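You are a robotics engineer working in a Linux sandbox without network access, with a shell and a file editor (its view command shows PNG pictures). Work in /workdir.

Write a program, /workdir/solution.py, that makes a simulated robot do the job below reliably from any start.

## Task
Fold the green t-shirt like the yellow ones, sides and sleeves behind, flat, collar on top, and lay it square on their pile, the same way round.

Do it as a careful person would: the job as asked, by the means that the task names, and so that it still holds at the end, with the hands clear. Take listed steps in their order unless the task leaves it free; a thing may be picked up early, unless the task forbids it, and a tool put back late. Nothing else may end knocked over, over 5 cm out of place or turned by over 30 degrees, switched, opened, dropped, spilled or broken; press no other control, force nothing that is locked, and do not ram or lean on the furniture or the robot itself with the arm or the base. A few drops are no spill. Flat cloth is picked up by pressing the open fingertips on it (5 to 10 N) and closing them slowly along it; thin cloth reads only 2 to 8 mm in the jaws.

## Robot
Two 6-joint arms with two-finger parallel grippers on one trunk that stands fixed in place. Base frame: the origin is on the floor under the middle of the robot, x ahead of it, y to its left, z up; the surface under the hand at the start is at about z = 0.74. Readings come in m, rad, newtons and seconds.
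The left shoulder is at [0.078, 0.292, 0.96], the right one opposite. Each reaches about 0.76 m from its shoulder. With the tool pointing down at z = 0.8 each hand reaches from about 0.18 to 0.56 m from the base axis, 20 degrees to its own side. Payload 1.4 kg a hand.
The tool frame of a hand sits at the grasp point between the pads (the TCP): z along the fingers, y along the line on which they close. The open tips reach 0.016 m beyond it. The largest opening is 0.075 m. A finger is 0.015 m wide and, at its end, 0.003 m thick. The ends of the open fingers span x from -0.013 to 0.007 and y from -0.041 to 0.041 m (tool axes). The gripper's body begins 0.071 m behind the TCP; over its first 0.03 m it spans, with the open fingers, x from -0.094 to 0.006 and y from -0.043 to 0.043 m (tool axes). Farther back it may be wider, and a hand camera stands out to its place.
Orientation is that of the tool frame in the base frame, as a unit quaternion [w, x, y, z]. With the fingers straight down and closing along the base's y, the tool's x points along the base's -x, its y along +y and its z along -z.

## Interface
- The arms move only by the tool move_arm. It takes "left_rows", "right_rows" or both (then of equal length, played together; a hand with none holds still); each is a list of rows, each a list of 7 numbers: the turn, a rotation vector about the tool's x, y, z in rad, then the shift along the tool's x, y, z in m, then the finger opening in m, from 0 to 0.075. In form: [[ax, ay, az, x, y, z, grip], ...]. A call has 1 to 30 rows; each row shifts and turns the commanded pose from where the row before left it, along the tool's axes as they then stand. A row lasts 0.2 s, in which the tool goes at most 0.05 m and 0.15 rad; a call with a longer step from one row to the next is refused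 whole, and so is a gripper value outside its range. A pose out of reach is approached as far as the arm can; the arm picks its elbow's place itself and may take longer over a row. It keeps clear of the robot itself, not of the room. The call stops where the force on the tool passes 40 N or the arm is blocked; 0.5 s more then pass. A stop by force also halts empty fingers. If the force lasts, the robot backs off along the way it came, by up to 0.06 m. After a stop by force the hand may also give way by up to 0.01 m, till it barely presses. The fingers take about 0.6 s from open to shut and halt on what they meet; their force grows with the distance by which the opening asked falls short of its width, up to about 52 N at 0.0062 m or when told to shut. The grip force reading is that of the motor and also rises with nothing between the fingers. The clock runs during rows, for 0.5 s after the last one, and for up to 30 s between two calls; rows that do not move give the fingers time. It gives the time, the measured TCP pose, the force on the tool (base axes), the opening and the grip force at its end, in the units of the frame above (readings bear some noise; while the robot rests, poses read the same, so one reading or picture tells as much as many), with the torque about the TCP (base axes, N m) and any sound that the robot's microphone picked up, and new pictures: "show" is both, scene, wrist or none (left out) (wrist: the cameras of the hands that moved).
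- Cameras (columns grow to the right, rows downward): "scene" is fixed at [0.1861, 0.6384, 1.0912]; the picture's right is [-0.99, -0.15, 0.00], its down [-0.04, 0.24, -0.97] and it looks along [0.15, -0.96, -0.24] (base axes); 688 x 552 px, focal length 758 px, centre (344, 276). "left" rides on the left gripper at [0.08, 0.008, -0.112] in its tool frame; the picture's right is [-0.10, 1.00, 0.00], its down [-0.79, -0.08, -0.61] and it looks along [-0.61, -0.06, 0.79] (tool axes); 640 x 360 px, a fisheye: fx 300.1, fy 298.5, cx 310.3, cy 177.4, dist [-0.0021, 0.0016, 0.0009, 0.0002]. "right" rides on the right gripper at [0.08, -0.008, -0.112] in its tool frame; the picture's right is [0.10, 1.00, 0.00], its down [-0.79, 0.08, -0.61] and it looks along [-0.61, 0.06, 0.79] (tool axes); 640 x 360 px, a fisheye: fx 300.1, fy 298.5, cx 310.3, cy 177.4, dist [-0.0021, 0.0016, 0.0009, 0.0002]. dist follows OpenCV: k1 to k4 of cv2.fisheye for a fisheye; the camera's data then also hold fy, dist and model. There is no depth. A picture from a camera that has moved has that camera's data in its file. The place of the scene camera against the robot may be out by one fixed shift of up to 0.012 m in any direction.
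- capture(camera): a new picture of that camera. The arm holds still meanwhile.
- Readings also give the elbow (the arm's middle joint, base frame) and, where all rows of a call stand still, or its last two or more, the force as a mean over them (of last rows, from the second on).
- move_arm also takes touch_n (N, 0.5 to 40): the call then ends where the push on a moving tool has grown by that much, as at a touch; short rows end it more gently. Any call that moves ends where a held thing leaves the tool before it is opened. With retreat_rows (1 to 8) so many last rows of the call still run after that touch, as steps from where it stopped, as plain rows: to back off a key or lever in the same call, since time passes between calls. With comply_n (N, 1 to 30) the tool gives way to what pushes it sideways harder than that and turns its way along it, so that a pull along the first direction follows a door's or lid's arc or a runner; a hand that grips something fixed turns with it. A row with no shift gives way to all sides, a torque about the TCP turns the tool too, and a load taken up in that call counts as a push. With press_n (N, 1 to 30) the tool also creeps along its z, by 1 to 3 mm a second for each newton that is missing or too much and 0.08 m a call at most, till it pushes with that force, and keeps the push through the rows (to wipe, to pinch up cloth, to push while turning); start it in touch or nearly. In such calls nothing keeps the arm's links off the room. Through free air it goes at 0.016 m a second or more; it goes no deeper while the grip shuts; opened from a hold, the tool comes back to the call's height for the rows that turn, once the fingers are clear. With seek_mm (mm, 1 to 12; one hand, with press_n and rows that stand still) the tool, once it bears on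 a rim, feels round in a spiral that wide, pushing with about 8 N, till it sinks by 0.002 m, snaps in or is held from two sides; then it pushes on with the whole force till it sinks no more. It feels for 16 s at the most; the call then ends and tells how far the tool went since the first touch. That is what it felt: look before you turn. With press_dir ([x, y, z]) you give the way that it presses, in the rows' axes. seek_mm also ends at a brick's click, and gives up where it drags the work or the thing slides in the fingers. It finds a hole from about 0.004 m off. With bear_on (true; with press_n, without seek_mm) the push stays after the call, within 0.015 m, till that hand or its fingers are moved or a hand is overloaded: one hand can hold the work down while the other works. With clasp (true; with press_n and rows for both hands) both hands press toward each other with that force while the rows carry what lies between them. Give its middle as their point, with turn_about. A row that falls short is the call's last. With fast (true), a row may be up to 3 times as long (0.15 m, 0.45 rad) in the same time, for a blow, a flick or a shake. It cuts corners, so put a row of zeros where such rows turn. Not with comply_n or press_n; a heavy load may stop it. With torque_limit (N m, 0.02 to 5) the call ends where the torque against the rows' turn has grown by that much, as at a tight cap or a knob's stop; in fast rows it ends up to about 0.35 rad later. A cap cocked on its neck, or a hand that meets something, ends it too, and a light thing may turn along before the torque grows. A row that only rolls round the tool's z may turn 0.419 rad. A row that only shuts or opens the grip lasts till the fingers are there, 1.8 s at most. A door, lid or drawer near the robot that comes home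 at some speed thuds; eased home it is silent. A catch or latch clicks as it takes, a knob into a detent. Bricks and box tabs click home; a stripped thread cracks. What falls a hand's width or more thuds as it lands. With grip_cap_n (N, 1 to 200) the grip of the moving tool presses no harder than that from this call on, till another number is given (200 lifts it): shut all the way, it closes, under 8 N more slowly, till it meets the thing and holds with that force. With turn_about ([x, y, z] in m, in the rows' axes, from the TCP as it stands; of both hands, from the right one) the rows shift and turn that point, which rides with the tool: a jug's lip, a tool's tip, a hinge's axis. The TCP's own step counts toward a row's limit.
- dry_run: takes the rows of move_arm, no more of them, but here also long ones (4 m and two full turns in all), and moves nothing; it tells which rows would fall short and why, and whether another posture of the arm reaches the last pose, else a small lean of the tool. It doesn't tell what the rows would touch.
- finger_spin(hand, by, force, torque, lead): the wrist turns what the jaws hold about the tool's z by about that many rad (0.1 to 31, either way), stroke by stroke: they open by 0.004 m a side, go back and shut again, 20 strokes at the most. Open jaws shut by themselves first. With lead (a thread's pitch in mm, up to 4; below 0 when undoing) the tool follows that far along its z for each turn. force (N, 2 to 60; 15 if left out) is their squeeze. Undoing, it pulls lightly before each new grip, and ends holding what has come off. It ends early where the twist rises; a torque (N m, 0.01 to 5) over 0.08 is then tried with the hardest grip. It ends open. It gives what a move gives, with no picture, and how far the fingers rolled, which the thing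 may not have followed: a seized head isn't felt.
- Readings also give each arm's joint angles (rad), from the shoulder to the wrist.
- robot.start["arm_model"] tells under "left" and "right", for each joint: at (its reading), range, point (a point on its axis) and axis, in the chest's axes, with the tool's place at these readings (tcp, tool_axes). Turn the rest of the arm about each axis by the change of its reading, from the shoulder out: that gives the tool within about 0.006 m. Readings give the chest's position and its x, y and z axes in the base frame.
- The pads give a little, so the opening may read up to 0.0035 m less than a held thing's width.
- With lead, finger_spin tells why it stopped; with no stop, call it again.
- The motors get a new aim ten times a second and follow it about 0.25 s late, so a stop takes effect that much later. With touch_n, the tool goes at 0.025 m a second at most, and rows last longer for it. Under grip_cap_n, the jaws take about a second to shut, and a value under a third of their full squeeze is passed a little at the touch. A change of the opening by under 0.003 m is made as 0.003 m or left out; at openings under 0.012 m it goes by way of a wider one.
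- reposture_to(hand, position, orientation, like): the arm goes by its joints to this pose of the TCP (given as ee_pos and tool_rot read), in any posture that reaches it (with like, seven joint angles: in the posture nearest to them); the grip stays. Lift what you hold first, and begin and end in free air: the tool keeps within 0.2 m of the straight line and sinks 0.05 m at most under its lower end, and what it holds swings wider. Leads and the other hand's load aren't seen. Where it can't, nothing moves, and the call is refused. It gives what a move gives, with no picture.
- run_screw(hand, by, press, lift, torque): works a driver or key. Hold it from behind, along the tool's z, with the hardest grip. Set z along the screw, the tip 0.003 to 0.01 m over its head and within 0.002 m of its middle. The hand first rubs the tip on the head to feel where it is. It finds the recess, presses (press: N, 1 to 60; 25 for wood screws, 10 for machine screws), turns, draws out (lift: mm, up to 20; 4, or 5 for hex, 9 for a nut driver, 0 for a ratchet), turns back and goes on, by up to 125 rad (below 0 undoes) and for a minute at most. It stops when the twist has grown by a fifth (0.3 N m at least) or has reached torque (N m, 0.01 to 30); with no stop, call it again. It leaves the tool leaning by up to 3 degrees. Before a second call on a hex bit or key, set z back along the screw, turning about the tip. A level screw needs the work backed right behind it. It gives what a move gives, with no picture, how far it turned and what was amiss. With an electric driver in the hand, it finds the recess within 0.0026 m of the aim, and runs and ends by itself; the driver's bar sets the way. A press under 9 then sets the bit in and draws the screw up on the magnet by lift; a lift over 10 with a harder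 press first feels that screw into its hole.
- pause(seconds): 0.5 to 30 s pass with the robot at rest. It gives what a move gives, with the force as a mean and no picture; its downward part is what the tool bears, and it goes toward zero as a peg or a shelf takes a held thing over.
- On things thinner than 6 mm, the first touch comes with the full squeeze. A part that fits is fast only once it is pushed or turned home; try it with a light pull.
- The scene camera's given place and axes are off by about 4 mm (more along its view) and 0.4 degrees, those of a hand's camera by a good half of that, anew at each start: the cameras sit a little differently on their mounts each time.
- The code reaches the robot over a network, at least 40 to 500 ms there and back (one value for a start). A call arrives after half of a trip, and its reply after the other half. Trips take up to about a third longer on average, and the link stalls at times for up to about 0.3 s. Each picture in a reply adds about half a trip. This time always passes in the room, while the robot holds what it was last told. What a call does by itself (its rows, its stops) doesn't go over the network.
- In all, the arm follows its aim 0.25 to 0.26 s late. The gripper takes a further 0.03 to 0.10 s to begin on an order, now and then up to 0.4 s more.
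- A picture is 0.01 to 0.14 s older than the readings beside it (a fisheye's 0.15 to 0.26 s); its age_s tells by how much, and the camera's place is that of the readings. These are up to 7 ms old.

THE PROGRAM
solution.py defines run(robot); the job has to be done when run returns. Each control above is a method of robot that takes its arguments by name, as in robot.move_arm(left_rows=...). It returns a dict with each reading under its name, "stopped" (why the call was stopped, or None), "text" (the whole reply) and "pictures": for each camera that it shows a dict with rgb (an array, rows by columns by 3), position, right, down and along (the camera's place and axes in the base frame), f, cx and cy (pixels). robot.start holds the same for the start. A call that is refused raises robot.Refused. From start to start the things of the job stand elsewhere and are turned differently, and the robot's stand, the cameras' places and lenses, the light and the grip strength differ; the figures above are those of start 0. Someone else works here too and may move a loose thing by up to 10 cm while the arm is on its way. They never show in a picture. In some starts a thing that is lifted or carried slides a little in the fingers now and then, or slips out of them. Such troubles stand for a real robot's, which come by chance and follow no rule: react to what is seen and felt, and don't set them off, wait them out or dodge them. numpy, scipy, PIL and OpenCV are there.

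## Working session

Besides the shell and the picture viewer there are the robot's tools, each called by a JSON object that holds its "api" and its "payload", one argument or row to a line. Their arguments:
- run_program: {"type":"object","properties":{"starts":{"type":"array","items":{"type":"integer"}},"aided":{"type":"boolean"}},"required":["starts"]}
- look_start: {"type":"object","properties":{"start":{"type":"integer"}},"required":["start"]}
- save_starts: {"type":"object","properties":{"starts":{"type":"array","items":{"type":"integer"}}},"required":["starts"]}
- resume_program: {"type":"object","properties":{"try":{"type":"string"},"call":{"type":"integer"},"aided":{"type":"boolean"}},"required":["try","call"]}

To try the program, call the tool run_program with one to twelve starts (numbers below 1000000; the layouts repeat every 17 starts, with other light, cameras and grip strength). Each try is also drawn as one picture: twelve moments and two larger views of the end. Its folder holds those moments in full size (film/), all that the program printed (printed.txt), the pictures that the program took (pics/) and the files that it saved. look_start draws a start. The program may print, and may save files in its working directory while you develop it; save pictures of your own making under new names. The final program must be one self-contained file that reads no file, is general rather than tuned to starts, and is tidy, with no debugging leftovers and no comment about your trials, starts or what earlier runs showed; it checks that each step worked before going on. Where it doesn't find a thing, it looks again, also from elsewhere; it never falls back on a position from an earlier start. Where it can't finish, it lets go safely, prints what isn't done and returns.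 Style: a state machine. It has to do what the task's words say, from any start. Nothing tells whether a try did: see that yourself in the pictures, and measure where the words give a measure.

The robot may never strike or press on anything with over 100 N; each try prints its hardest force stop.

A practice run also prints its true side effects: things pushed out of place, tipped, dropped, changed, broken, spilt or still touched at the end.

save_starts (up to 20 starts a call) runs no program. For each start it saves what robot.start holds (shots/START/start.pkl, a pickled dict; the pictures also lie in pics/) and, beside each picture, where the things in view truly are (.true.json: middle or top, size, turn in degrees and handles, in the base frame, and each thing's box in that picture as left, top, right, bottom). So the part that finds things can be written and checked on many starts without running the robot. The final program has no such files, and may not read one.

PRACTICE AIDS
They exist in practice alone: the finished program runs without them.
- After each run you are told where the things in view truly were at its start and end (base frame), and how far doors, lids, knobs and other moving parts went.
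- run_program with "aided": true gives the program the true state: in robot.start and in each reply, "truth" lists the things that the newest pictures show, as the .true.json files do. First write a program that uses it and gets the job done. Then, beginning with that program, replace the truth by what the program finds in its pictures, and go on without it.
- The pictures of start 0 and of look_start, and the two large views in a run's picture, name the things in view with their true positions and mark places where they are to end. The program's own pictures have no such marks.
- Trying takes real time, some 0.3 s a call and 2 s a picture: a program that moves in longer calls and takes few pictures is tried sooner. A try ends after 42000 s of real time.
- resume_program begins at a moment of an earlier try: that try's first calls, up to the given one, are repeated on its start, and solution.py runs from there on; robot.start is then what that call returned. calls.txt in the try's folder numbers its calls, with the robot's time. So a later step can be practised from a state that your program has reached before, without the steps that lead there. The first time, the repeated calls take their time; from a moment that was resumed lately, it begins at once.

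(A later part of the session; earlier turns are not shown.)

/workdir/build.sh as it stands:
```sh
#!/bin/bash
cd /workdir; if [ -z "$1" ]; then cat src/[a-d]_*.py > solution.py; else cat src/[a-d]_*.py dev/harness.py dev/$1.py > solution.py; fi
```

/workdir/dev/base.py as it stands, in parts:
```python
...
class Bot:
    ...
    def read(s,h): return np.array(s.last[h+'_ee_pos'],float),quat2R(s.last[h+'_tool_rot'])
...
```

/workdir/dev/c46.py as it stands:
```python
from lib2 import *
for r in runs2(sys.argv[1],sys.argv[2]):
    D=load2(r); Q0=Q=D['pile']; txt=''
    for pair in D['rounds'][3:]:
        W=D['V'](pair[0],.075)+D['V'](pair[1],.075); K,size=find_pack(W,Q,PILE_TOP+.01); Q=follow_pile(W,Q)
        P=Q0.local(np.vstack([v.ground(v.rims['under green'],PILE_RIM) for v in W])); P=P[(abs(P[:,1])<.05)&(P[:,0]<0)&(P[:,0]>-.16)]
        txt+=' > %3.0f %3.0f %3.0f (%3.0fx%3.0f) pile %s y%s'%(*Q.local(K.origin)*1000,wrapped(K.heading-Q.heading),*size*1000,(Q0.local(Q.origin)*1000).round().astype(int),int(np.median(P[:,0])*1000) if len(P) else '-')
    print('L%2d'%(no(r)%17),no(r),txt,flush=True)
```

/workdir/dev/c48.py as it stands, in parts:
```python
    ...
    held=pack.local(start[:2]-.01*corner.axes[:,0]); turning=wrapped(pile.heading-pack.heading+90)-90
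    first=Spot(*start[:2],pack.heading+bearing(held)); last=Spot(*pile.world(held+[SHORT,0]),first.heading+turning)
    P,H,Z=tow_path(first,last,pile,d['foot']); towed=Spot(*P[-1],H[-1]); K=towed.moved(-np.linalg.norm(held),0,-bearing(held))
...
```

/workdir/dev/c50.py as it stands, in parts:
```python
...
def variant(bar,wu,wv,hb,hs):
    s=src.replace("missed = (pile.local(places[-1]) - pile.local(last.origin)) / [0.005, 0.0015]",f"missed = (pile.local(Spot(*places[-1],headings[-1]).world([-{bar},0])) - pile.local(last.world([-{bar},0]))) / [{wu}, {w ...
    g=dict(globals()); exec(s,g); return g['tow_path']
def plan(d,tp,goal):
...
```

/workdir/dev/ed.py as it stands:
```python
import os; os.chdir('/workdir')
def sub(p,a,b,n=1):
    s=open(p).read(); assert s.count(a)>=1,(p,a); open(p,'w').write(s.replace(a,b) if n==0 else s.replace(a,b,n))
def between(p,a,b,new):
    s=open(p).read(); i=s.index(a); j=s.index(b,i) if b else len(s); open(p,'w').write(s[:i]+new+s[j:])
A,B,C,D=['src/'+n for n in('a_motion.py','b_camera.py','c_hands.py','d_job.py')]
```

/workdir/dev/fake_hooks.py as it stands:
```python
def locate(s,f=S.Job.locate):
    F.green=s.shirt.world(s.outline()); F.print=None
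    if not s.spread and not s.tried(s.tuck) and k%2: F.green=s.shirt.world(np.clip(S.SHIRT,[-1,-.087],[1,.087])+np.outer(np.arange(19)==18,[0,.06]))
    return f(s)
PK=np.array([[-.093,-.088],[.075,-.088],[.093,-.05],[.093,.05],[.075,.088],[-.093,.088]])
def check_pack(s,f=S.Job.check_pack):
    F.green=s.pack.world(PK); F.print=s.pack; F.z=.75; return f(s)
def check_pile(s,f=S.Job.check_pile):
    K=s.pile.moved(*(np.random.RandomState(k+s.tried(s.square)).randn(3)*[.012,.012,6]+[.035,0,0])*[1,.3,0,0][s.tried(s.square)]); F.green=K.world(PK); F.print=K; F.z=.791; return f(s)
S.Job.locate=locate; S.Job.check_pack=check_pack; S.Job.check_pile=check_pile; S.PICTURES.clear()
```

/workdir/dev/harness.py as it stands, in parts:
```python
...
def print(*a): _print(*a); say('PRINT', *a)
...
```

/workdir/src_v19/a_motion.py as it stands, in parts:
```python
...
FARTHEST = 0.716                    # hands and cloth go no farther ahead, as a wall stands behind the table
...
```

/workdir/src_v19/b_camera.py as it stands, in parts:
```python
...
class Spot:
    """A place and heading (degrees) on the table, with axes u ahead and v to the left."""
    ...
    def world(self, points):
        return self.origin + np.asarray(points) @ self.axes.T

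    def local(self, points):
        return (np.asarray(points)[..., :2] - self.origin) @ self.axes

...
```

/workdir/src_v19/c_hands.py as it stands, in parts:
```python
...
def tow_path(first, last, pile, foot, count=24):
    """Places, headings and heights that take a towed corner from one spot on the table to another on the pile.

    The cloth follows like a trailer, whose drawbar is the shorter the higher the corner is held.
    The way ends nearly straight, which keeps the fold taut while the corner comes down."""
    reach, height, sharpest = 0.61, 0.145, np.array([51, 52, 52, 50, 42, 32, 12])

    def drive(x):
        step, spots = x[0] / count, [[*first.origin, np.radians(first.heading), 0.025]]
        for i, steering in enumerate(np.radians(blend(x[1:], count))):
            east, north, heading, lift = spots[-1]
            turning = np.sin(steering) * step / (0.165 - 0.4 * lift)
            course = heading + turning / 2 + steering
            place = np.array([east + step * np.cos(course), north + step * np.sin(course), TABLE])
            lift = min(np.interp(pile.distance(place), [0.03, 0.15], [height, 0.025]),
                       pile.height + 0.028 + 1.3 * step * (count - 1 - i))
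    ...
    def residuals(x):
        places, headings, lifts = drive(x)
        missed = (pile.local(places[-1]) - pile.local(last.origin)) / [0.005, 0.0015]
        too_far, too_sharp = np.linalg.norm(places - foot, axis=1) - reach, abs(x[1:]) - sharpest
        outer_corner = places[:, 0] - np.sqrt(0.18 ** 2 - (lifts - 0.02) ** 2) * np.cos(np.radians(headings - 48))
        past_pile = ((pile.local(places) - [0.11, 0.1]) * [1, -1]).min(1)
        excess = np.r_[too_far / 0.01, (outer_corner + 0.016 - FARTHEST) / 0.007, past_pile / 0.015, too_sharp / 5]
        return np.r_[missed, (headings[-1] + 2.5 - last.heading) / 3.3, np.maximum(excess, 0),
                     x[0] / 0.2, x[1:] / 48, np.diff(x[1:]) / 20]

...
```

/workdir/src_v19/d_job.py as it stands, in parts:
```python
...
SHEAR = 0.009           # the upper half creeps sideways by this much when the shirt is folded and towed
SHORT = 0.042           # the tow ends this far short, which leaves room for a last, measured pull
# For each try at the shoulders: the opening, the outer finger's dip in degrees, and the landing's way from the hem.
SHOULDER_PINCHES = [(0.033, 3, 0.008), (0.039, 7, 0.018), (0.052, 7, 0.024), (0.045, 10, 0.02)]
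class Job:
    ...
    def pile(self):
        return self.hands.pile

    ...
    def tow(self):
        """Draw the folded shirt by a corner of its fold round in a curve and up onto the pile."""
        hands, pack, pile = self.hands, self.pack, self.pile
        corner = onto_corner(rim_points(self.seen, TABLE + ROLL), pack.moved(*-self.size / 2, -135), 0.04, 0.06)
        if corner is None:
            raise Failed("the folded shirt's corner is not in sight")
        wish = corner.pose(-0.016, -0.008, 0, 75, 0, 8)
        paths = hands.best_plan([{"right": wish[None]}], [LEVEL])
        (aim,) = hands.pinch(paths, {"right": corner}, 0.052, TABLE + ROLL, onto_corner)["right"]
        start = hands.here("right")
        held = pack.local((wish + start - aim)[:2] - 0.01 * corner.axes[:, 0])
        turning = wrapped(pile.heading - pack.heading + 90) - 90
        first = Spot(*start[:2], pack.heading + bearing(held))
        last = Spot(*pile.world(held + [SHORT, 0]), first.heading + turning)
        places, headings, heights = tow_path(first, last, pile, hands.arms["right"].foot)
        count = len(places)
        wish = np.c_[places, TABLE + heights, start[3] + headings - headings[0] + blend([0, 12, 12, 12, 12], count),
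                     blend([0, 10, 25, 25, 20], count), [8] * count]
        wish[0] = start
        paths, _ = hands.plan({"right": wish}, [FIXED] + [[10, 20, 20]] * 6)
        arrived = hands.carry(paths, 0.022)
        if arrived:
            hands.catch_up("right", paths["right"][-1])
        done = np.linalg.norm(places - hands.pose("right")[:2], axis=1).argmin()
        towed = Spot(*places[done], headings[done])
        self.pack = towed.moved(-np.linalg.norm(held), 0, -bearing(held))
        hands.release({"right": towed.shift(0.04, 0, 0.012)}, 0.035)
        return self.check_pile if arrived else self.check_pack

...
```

```bash
cd /workdir && python - <<'E'
exec(open('dev/ed.py').read())
sub(D,'''SHORT = 0.042           # the tow ends this far short, which leaves room for a last, measured pull
''','''SHORT = np.array([0.043, -0.004])   # the tow ends this far off the pile, which leaves room for a last, measured pull
''')
sub(D,'pile.world(held + [SHORT, 0])','pile.world(held + SHORT)')
sub(C,'''    The way ends nearly straight, which keeps the fold taut while the corner comes down."""
    reach, height, sharpest = 0.61, 0.145, np.array([51, 52, 52, 50, 42, 32, 12])
''','''    The way ends nearly straight, which keeps the fold taut while the corner comes down.
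    Where room is lacking, the last heading gives way rather than the place of the cloth's middle."""
    reach, height, middle, sharpest = 0.61, 0.145, [-0.12, 0], np.array([51, 52, 52, 50, 42, 32, 12])
''')
sub(C,'''        missed = (pile.local(places[-1]) - pile.local(last.origin)) / [0.005, 0.0015]
''','''        missed = (Spot(*places[-1], headings[-1]).world(middle) - last.world(middle)) @ pile.axes / [0.007, 0.003]
''')
sub(C,'(outer_corner + 0.016 - FARTHEST) / 0.007','(outer_corner + 0.016 - FARTHEST) / 0.006')
sub(C,'last.heading) / 3.3','last.heading) / 3.7')
E
cd dev; sed -i 's/held+\[SHORT,0\]/held+SHORT/' c48.py; OMP_NUM_THREADS=1 python c48.py | cut -c1-75,115-170; cd ..; ./build.sh e17; for k in "14 0 7" "3 8 13"; do OMP_NUM_THREADS=1 timeout 250 python dev/fake.py $k 2>&1 | tail -6; done
```

```text
L 0 10608 turn -176 len 783 miss [-2.  1.] plan [42. -3. -0.] obs [24. 19. 67.] steer [-41. -16. -12. -12.]
L 1 10626 turn -177 len 817 miss [-1.  1.] plan [41. -3.  0.] obs [27. 11. 65.] steer [-37. -12. -10. -12.]
L 2 10644 turn -180 len 822 miss [-1.  0.] plan [41. -3.  1.] obs [30.  5. 65.] steer [-37. -15. -12. -12.]
L 3 10662 turn -173 len 760 miss [-4. -3.] plan [36. -4.  2.] obs [29. 10. ] steer [-27. -23. -19. -15.]
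L 3 10985 turn -177 len 768 miss [-5. -2.] plan [36. -4.  2.] obs [31. -5. ] steer [-27. -23. -19. -15.]
L 3 11121 turn -174 len 767 miss [-5. -2.] plan [37. -4.  2.] obs [29.  5. ] steer [-27. -22. -19. -14.]
L 4 10680 turn -165 len 702 miss [-2.  1.] plan [41. -3.  0.] obs [23.  9. 63.] steer [-44. -14. -11. -12.]
L 4 10952 turn -168 len 705 miss [-2.  3.] plan [42. -3. -1.] obs [29.  2. 70.] steer [-48. -13.  -8. -10.]
L 4 11105 turn -171 len 707 miss [-3.  2.] plan [41. -3. -1.] obs [31. 11. 65.] steer [-46. -14. -10. -11.]
L 5 10698 turn -153 len 713 miss [-2.  1.] plan [41. -3.  0.] obs [24.  5. 69.] steer [-36. -11. -10. -12.]
L 6 10716 turn -191 len 836 miss [-2. -1.] plan [40. -3.  1.] obs [22. -3. 65.] steer [-36. -19. -14. -13.]
L 7 10819 turn -154 len 591 miss [-4.  2.] plan [40. -3. -1.] obs [28.  2. 68.] steer [-46. -18. -14. -12.]
L 8 10735 turn -183 len 834 miss [-2. -1.] plan [40. -3.  1.] obs [26. 15. 67.] steer [-33. -21. -16. -13.]
L 9 10838 turn -162 len 587 miss [-5.  0.] plan [38. -4. -0.] obs [25. 11. 65.] steer [-46. -24. -18. -13.]
L 9 11195 turn -157 len 565 miss [-3. -0.] plan [40. -3.  1.] obs [20. 14. 65.] steer [-46. -24. -18. -13.]
L10 10754 turn -204 len 755 miss [-4. -4.] plan [36. -4.  2.] obs [24. 17. 70.] steer [-40. -32. -23. -16.]
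L10 10924 turn -199 len 747 miss [-4. -5.] plan [35. -5.  3.] obs [26. 23. ] steer [-37. -32. -24. -17.]
L10 11009 turn -197 len 751 miss [-3. -2.] plan [39. -4.  1.] obs [16. 14. 78.] steer [-40. -31. -22. -14.]
L10 11026 turn -203 len 753 miss [-5. -7.] plan [33. -5.  4.] obs [24. 17. ] steer [-39. -33. -25. -18.]
L10 11145 turn -199 len 748 miss [-3. -6.] plan [35. -4.  4.] obs [24.  9. 64.] steer [-40. -33. -24. -17.]
L11 10857 turn -218 len 912 miss [-2. -4.] plan [37. -4.  3.] obs [12. 13. 75.] steer [-23. -28. -23. -16.]
L11 11044 turn -215 len 906 miss [-3. -5.] plan [36. -4.  3.] obs [18. 11. 69.] steer [-22. -28. -24. -17.]
L11 11163 turn -215 len 903 miss [-3. -5.] plan [36. -4.  3.] obs [19. 11. 69.] steer [-23. -29. -24. -17.]
L12 10875 turn -172 len 690 miss [-3.  1.] plan [40. -3. -0.] obs [39. -0. ] steer [-48. -16. -10. -12.]
L12 11096 turn -168 len 780 miss [-1.  2.] plan [43. -3. -0.] obs [24.  7. 60.] steer [-49. -11.  -5. -10.]
L13 10893 turn -169 len 797 miss [-2.  0.] plan [41. -3.  0.] obs [31. 16. ] steer [-35. -16. -13. -12.]
L14 10775 turn -199 len 843 miss [ -5. -18.] plan [26. -7. 10.] obs [10. 14 -62.] steer [-13. -30. -31. -27.]
L14 10809 turn -209 len 855 miss [ -4. -16.] plan [27. -7. 10.] obs [18. 146.] steer [-16. -29. -30. -26.]
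L14 10945 turn -204 len 825 miss [ -7. -21.] plan [23. -9. 12.] obs [16. 214.] steer [-14. -30. -33. -29.]
L14 11081 turn -204 len 831 miss [ -5. -19.] plan [25. -9. 11.] obs [10. 23 -58.] steer [-15. -30. -32. -28.]
L15 10793 turn -153 len 698 miss [-3.  3.] plan [41. -3. -1.] obs [37.  2. ] steer [-48.  -7.  -3.  -6.]
L15 10980 turn -139 len 661 miss [-3.  2.] plan [41. -3. -1.] obs [26.  3. 68.] steer [-39.  -7.  -8. -11.]
L15 11218 turn -142 len 666 miss [-4.  2.] plan [40. -3. -1.] obs [28. -2. 65.] steer [-42.  -7.  -7. -11.]
L16 10913 turn -183 len 824 miss [-4. -3.] plan [37. -4.  2.] obs [22.  7. 74.] steer [-19. -24. -22. -16.]
L16 11066 turn -185 len 813 miss [-5. -7.] plan [33. -5.  4.] obs [26. 13. ] steer [-19. -25. -24. -18.]
L16 11185 turn -183 len 813 miss [-5. -6.] plan [34. -5.  4.] obs [19. 14. 64.] steer [-19. -25. -23. -17.]
[  37.1   -4.2    2.2   24.1    9.9    4.8 -181.2] [ 4.9  1.6  3.4  6.6  7.
diff [-13.   14.1   2.5] [5.2 7.9 3.5]
[[ 1.   -0.15 -0.45  0.06  0.2 ]
 [-0.15  1.   -0.02  0.69 -0.6 ]
 [-0.45 -0.02  1.   -0.52  0.36]
 [ 0.06  0.69 -0.52  1.   -0.67]
 [ 0.2  -0.6   0.36 -0.67  1.  ]]
Done: the folded shirt lies square on the pile. It measures 17.9 by 18.8 cm; its edges are up to 1.5 cm off the pile's.
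14 14 t=139 cpu=13 {} ['PRINT Done: the folded shirt l'] 
Done: the folded shirt lies square on the pile. It measures 17.8 by 18.8 cm; its edges are up to 0.6 cm off the pile's.
0 0 t=155 cpu=14 {} ['PRINT Done: the folded shirt l'] 
Done: the folded shirt lies square on the pile. It measures 17.9 by 18.8 cm; its edges are up to 0.6 cm off the pile's.
7 7 t=170 cpu=15 {} ['PRINT Done: the folded shirt l'] 
Done: the folded shirt lies square on the pile. It measures 17.8 by 18.8 cm; its edges are up to 1.8 cm off the pile's.
3 3 t=154 cpu=14 {'tow': 0.692} ['PRINT Done: the folded shirt l'] 
Done: the folded shirt lies square on the pile. It measures 18.0 by 18.8 cm; its edges are up to 1.8 cm off the pile's.
8 8 t=140 cpu=14 {} ['PRINT Done: the folded shirt l'] 
Done: the folded shirt lies square on the pile. It measures 17.9 by 18.8 cm; its edges are up to 0.6 cm off the pile's.
13 13 t=173 cpu=15 {} ['PRINT Done: the folded shirt l'] 
```

```bash
cd /workdir && ./build.sh && cp -r src src_v20 && awk 'length>120' solution.py | wc -l && python -c "
import solution
L=[14,0,14,8,10,14,13,7,3,14,16,11]
print([17*(660+i)+l for i,l in enumerate(L)])"
```

```text
0
[11234, 11237, 11268, 11279, 11298, 11319, 11335, 11346, 11359, 11387, 11406, 11418]
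```

{"api": "run_program", "payload": {
  "starts": [11234,11237,11268,11279,11298,11319,11335,11346,11359,11387,11406,11418]
}}

```text
start 11234: the program ran to its end; ended at 169 s after 88 calls; force stops 0; side effects: none; picture: runs/035_start11234/film.png
truly, at the start (base frame, m): green t-shirt middle [0.423, 0.011, 0.742], its own corners (two of the hem, then the upper outer ends) [[0.19, -0.091, 0.742], [0.256, 0.203, 0.742], [0.572, 0.214, 0.743], [0.471, -0.236, 0.743]], the middle of its top edge [0.598, -0.028, 0.742], 100% lying open; folded yellow t-shirt middle [0.488, -0.454, 0.77], turned -114.0 degrees; folded yellow t-shirt middle [0.49, -0.452, 0.75], turned -116.0 degrees
truly, at the end (base frame, m): green t-shirt middle [0.475, -0.455, 0.793], its own corners (two of the hem, then the upper outer ends) [[0.559, -0.481, 0.791], [0.543, -0.499, 0.79], [0.494, -0.491, 0.79], [0.475, -0.511, 0.798]], the middle of its top edge [0.568, -0.489, 0.789], 26% lying open; folded yellow t-shirt middle [0.488, -0.454, 0.77], turned -114.0 degrees; folded yellow t-shirt middle [0.49, -0.452, 0.75], turned -116.0 degrees
Done: the folded shirt lies square on the pile. It measures 16.2 by 19.3 cm; its edges are up to 1.4 cm off the pile's.

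start 11237: the program ran to its end; ended at 153 s after 82 calls; force stops 0; side effects: none; picture: runs/035_start11237/film.png
truly, at the start (base frame, m): green t-shirt middle [0.392, 0.003, 0.742], its own corners (two of the hem, then the upper outer ends) [[0.2, -0.163, 0.742], [0.175, 0.137, 0.742], [0.474, 0.241, 0.743], [0.511, -0.218, 0.743]], the middle of its top edge [0.571, 0.018, 0.742], 100% lying open; folded yellow t-shirt middle [0.371, -0.377, 0.77], turned -84.0 degrees; folded yellow t-shirt middle [0.377, -0.369, 0.75], turned -87.0 degrees
truly, at the end (base frame, m): green t-shirt middle [0.361, -0.367, 0.793], its own corners (two of the hem, then the upper outer ends) [[0.434, -0.327, 0.79], [0.441, -0.375, 0.79], [0.361, -0.356, 0.785], [0.4, -0.389, 0.794]], the middle of its top edge [0.463, -0.356, 0.782], 27% lying open; folded yellow t-shirt middle [0.371, -0.377, 0.77], turned -84.0 degrees; folded yellow t-shirt middle [0.377, -0.369, 0.75], turned -87.0 degrees
Done: the folded shirt lies square on the pile. It measures 17.8 by 19.6 cm; its edges are up to 1.3 cm off the pile's.

start 11268: the program ran to its end; ended at 158 s after 88 calls; force stops 0; side effects: none; picture: runs/035_start11268/film.png
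truly, at the start (base frame, m): green t-shirt middle [0.423, 0.011, 0.742], its own corners (two of the hem, then the upper outer ends) [[0.19, -0.091, 0.742], [0.255, 0.203, 0.742], [0.571, 0.214, 0.743], [0.471, -0.236, 0.743]], the middle of its top edge [0.598, -0.028, 0.742], 100% lying open; folded yellow t-shirt middle [0.488, -0.454, 0.77], turned -114.0 degrees; folded yellow t-shirt middle [0.491, -0.452, 0.75], turned -116.0 degrees
truly, at the end (base frame, m): green t-shirt middle [0.479, -0.455, 0.793], its own corners (two of the hem, then the upper outer ends) [[0.562, -0.471, 0.79], [0.542, -0.485, 0.79], [0.522, -0.491, 0.79], [0.476, -0.506, 0.801]], the middle of its top edge [0.573, -0.477, 0.784], 27% lying open; folded yellow t-shirt middle [0.481, -0.453, 0.77], turned -117.0 degrees; folded yellow t-shirt middle [0.491, -0.452, 0.75], turned -116.0 degrees
Done: the folded shirt lies square on the pile. It measures 17.3 by 19.5 cm; its edges are up to 0.9 cm off the pile's.

start 11279: the program ran to its end; ended at 172 s after 98 calls; force stops 0; side effects: none; picture: runs/035_start11279/film.png
truly, at the start (base frame, m): green t-shirt middle [0.491, -0.088, 0.742], its own corners (two of the hem, then the upper outer ends) [[0.313, -0.271, 0.742], [0.264, 0.026, 0.743], [0.552, 0.156, 0.743], [0.628, -0.299, 0.743]], the middle of its top edge [0.668, -0.058, 0.742], 100% lying open; folded yellow t-shirt middle [0.373, -0.429, 0.77], turned -98.0 degrees; folded yellow t-shirt middle [0.377, -0.425, 0.75], turned -101.0 degrees
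truly, at the end (base frame, m): green t-shirt middle [0.359, -0.43, 0.794], its own corners (two of the hem, then the upper outer ends) [[0.425, -0.449, 0.79], [0.42, -0.459, 0.791], [0.396, -0.437, 0.789], [0.363, -0.464, 0.794]], the middle of its top edge [0.463, -0.442, 0.782], 27% lying open; folded yellow t-shirt middle [0.373, -0.429, 0.77], turned -98.0 degrees; folded yellow t-shirt middle [0.377, -0.425, 0.75], turned -101.0 degrees
fold_half: the fingers got no hold of the cloth
Done: the folded shirt lies square on the pile. It measures 16.5 by 19.6 cm; its edges are up to 1.5 cm off the pile's.

start 11298: the program ran to its end; ended at 168 s after 88 calls; force stops 0; side effects: none; picture: runs/035_start11298/film.png
truly, at the start (base frame, m): green t-shirt middle [0.559, 0.112, 0.742], its own corners (two of the hem, then the upper outer ends) [[0.447, -0.116, 0.742], [0.308, 0.152, 0.743], [0.543, 0.363, 0.743], [0.755, -0.045, 0.743]], the middle of its top edge [0.719, 0.195, 0.742], 100% lying open; folded yellow t-shirt middle [0.418, -0.289, 0.77], turned -110.0 degrees; folded yellow t-shirt middle [0.421, -0.287, 0.75], turned -113.0 degrees
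truly, at the end (base frame, m): green t-shirt middle [0.4, -0.285, 0.794], its own corners (two of the hem, then the upper outer ends) [[0.485, -0.289, 0.79], [0.471, -0.323, 0.789], [0.399, -0.264, 0.786], [0.385, -0.318, 0.804]], the middle of its top edge [0.497, -0.311, 0.783], 27% lying open; folded yellow t-shirt middle [0.418, -0.289, 0.77], turned -110.0 degrees; folded yellow t-shirt middle [0.421, -0.287, 0.75], turned -113.0 degrees
Done: the folded shirt lies square on the pile. It measures 16.9 by 19.1 cm; its edges are up to 1.5 cm off the pile's.

start 11319: the program ran to its end; ended at 148 s after 82 calls; force stops 0; side effects: none; picture: runs/035_start11319/film.png
truly, at the start (base frame, m): green t-shirt middle [0.423, 0.011, 0.742], its own corners (two of the hem, then the upper outer ends) [[0.19, -0.091, 0.742], [0.255, 0.203, 0.742], [0.571, 0.214, 0.743], [0.471, -0.236, 0.743]], the middle of its top edge [0.598, -0.028, 0.742], 100% lying open
truly, at the end (base frame, m): green t-shirt middle [0.481, -0.446, 0.793], its own corners (two of the hem, then the upper outer ends) [[0.564, -0.451, 0.791], [0.549, -0.483, 0.792], [0.513, -0.41, 0.794], [0.499, -0.482, 0.794]], the middle of its top edge [0.572, -0.482, 0.782], 27% lying open; folded yellow t-shirt middle [0.488, -0.454, 0.77], turned -114.0 degrees; folded yellow t-shirt middle [0.491, -0.452, 0.75], turned -116.0 degrees
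Done: the folded shirt lies square on the pile. It measures 17.2 by 19.3 cm; its edges are up to 1.4 cm off the pile's.

start 11335: the program ran to its end; ended at 163 s after 82 calls; force stops 0; side effects: none; picture: runs/035_start11335/film.png
truly, at the start (base frame, m): green t-shirt middle [0.501, -0.027, 0.742], its own corners (two of the hem, then the upper outer ends) [[0.343, -0.227, 0.742], [0.263, 0.064, 0.742], [0.536, 0.222, 0.743], [0.66, -0.222, 0.743]], the middle of its top edge [0.674, 0.021, 0.742], 100% lying open; folded yellow t-shirt middle [0.437, -0.449, 0.77], turned -77.0 degrees; folded yellow t-shirt middle [0.441, -0.439, 0.75], turned -79.0 degrees
truly, at the end (base frame, m): green t-shirt middle [0.432, -0.449, 0.794], its own corners (two of the hem, then the upper outer ends) [[0.493, -0.436, 0.79], [0.497, -0.452, 0.789], [0.454, -0.4, 0.79], [0.482, -0.475, 0.796]], the middle of its top edge [0.535, -0.429, 0.782], 28% lying open; folded yellow t-shirt middle [0.437, -0.449, 0.77], turned -77.0 degrees; folded yellow t-shirt middle [0.441, -0.439, 0.75], turned -79.0 degrees
Done: the folded shirt lies square on the pile. It measures 17.5 by 20.1 cm; its edges are up to 1.4 cm off the pile's.

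start 11346: the program ran to its end; ended at 170 s after 97 calls; force stops 0; side effects: none; picture: runs/035_start11346/film.png
truly, at the start (base frame, m): green t-shirt middle [0.439, 0.062, 0.742], its own corners (two of the hem, then the upper outer ends) [[0.318, -0.161, 0.742], [0.19, 0.112, 0.742], [0.433, 0.314, 0.743], [0.629, -0.103, 0.743]], the middle of its top edge [0.602, 0.139, 0.742], 100% lying open; folded yellow t-shirt middle [0.379, -0.352, 0.77], turned -63.0 degrees; folded yellow t-shirt middle [0.381, -0.344, 0.75], turned -65.0 degrees
truly, at the end (base frame, m): green t-shirt middle [0.372, -0.345, 0.793], its own corners (two of the hem, then the upper outer ends) [[0.436, -0.299, 0.789], [0.452, -0.334, 0.789], [0.39, -0.356, 0.786], [0.379, -0.331, 0.787]], the middle of its top edge [0.458, -0.305, 0.785], 29% lying open; folded yellow t-shirt middle [0.379, -0.352, 0.77], turned -63.0 degrees; folded yellow t-shirt middle [0.381, -0.344, 0.75], turned -65.0 degrees
Done: the folded shirt lies square on the pile. It measures 19.4 by 18.8 cm; its edges are up to 1.4 cm off the pile's.

start 11359: the program ran to its end; ended at 153 s after 82 calls; force stops 0; side effects: none; picture: runs/035_start11359/film.png
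truly, at the start (base frame, m): green t-shirt middle [0.45, 0.024, 0.742], its own corners (two of the hem, then the upper outer ends) [[0.278, -0.163, 0.742], [0.22, 0.132, 0.742], [0.505, 0.269, 0.743], [0.593, -0.183, 0.743]], the middle of its top edge [0.626, 0.059, 0.742], 100% lying open; folded yellow t-shirt middle [0.494, -0.439, 0.77], turned -79.0 degrees; folded yellow t-shirt middle [0.498, -0.43, 0.75], turned -82.0 degrees
truly, at the end (base frame, m): green t-shirt middle [0.477, -0.434, 0.793], its own corners (two of the hem, then the upper outer ends) [[0.557, -0.4, 0.789], [0.561, -0.42, 0.79], [0.5, -0.455, 0.79], [0.487, -0.46, 0.799]], the middle of its top edge [0.569, -0.417, 0.792], 27% lying open; folded yellow t-shirt middle [0.494, -0.439, 0.77], turned -79.0 degrees; folded yellow t-shirt middle [0.498, -0.43, 0.75], turned -82.0 degrees
Done: the folded shirt lies square on the pile. It measures 17.6 by 18.8 cm; its edges are up to 0.8 cm off the pile's.

start 11387: the program ran to its end; ended at 159 s after 82 calls; force stops 0; side effects: none; picture: runs/035_start11387/film.png
truly, at the start (base frame, m): green t-shirt middle [0.423, 0.011, 0.742], its own corners (two of the hem, then the upper outer ends) [[0.19, -0.091, 0.742], [0.256, 0.203, 0.742], [0.572, 0.214, 0.743], [0.471, -0.236, 0.743]], the middle of its top edge [0.598, -0.028, 0.742], 100% lying open; folded yellow t-shirt middle [0.488, -0.454, 0.77], turned -114.0 degrees; folded yellow t-shirt middle [0.49, -0.452, 0.75], turned -116.0 degrees
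truly, at the end (base frame, m): green t-shirt middle [0.479, -0.448, 0.793], its own corners (two of the hem, then the upper outer ends) [[0.569, -0.451, 0.789], [0.548, -0.489, 0.79], [0.494, -0.486, 0.79], [0.474, -0.499, 0.799]], the middle of its top edge [0.572, -0.472, 0.784], 27% lying open; folded yellow t-shirt middle [0.488, -0.454, 0.77], turned -114.0 degrees; folded yellow t-shirt middle [0.49, -0.452, 0.75], turned -116.0 degrees
Done: the folded shirt lies square on the pile. It measures 17.0 by 19.6 cm; its edges are up to 1.6 cm off the pile's.

start 11406: the program ran to its end; ended at 165 s after 82 calls; force stops 0; side effects: none; picture: runs/035_start11406/film.png
truly, at the start (base frame, m): green t-shirt middle [0.512, -0.011, 0.742], its own corners (two of the hem, then the upper outer ends) [[0.324, -0.182, 0.742], [0.292, 0.118, 0.742], [0.588, 0.229, 0.743], [0.636, -0.229, 0.743]], the middle of its top edge [0.691, 0.008, 0.742], 100% lying open; folded yellow t-shirt middle [0.476, -0.484, 0.77], turned -94.0 degrees; folded yellow t-shirt middle [0.481, -0.48, 0.75], turned -97.0 degrees
truly, at the end (base frame, m): green t-shirt middle [0.47, -0.468, 0.793], its own corners (two of the hem, then the upper outer ends) [[0.558, -0.462, 0.787], [0.552, -0.479, 0.791], [0.511, -0.466, 0.79], [0.465, -0.5, 0.796]], the middle of its top edge [0.566, -0.46, 0.796], 28% lying open; folded yellow t-shirt middle [0.476, -0.484, 0.77], turned -94.0 degrees; folded yellow t-shirt middle [0.481, -0.48, 0.75], turned -97.0 degrees
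Done: the folded shirt lies square on the pile. It measures 18.5 by 18.7 cm; its edges are up to 1.7 cm off the pile's.

start 11418: the program ran to its end; ended at 157 s after 82 calls; force stops 0; side effects: none; picture: runs/035_start11418/film.png
truly, at the start (base frame, m): green t-shirt middle [0.474, -0.097, 0.742], its own corners (two of the hem, then the upper outer ends) [[0.296, -0.279, 0.742], [0.247, 0.018, 0.742], [0.536, 0.146, 0.743], [0.611, -0.308, 0.743]], the middle of its top edge [0.651, -0.068, 0.742], 100% lying open; folded yellow t-shirt middle [0.362, -0.458, 0.77], turned -125.0 degrees; folded yellow t-shirt middle [0.363, -0.454, 0.75], turned -128.0 degrees
truly, at the end (base frame, m): green t-shirt middle [0.358, -0.451, 0.794], its own corners (two of the hem, then the upper outer ends) [[0.43, -0.486, 0.79], [0.414, -0.504, 0.79], [0.384, -0.467, 0.785], [0.349, -0.485, 0.793]], the middle of its top edge [0.439, -0.504, 0.782], 26% lying open; folded yellow t-shirt middle [0.362, -0.458, 0.77], turned -125.0 degrees; folded yellow t-shirt middle [0.363, -0.454, 0.75], turned -128.0 degrees
Done: the folded shirt lies square on the pile. It measures 16.4 by 18.9 cm; its edges are up to 1.5 cm off the pile's.
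```

```bash
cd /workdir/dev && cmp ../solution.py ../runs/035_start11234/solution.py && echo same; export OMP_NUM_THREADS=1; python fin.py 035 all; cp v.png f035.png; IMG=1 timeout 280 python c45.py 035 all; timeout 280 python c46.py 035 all
```

```text
same
11234 L14 left [72 78 83 84 84 83] right [84 84 85 84 82 80] sum [156 162 168 167 166 163]  170x195 160x185 162x192
11237 L 0 left [86 87 89 89 87 83] right [77 89 90 87 86 84] sum [163 177 179 176 173 167]  182x201 178x186 180x196
11268 L14 left [69 76 80 84 86 86] right [86 88 88 83 79 76] sum [155 164 168 167 165 162]  172x200 171x188 172x193
11279 L 8 left [69 75 83 84 84 81] right [74 78 77 75 76 70] sum [143 153 160 159 160 151]  163x200 166x181 165x196
11298 L10 left [78 83 87 88 87 84] right [80 84 85 83 80 74] sum [158 167 172 171 167 158]  176x192 170x185 168x189
11319 L14 left [85 86 87 89 88 83] right [84 86 88 86 88 88] sum [169 172 175 175 175 171]  177x203 176x193 172x193
11335 L13 left [73 80 86 87 87 84] right [72 75 82 82 85 86] sum [145 155 168 169 172 170]  178x214 176x193 174x198
11346 L 7 left [72 85 90 90 91 86] right [73 83 87 89 91 90] sum [145 167 177 179 182 176]  195x196 197x184 193x190
11359 L 3 left [72 80 82 83 83 83] right [74 82 84 83 84 80] sum [146 162 166 166 167 163]  179x194 171x183 175x190
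11387 L14 left [83 84 85 85 84 78] right [80 83 84 83 80 76] sum [163 166 170 168 164 154]  176x202 169x192 170x195
11406 L16 left [71 79 84 87 87 83] right [74 74 85 87 87 82] sum [145 154 169 174 174 164]  188x194 186x170 185x188
11418 L11 left [74 80 86 88 86 81] right [78 75 77 77 77 74] sum [152 155 163 165 163 155]  167x193 166x181 164x187
L14 11234  >  19 -20   4 (185x160) pile [-5  1] y-97 >  -5  -3  -1 (191x161) pile [-5  1] y-
L 0 11237  >  29  -8   1 (186x178) pile [-5  2] y-87 >  -1   9   1 (196x179) pile [-2 -2] y-
L14 11268  >  32 -21   2 (188x171) pile [-10   2] y-90 >   4  -1   2 (193x172) pile [-10   2] y-
L 8 11279  >  24  10   5 (181x166) pile [-2  0] y-81 >  -6  -5  -2 (196x166) pile [-2  1] y-
L10 11298  >  22   9   9 (185x170) pile [0 0] y-78 >  -8  -1   2 (189x168) pile [0 0] y-
L14 11319  >  21  -9   6 (193x176) pile [-1  4] y-95 >  -5   2   3 (193x173) pile [1 2] y-
L13 11335  >  29  -2   6 (193x176) pile [-7  3] y-92 >   6 -11  -1 (199x174) pile [-6  7] y-
L 7 11346  >  36   4  -3 (184x197) pile [-2  3] y-78 >   5   4  -2 (190x194) pile [-2  3] y-96
L 3 11359  >  31 -16  -1 (183x171) pile [-4  2] y-79 >  -3   1   1 (188x177) pile [-4  2] y-
L14 11387  >  18 -12   5 (192x169) pile [-3  4] y-97 >  -3   3   4 (195x170) pile [-2  2] y-
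L16 11406  >  37  -8   0 (170x186) pile [-5  2] y-76 >   6   9   3 (188x186) pile [-5  2] y-94
L11 11418  >  31   4   5 (181x166) pile [0 1] y-76 >  -4   3   2 (187x164) pile [0 1] y-
```

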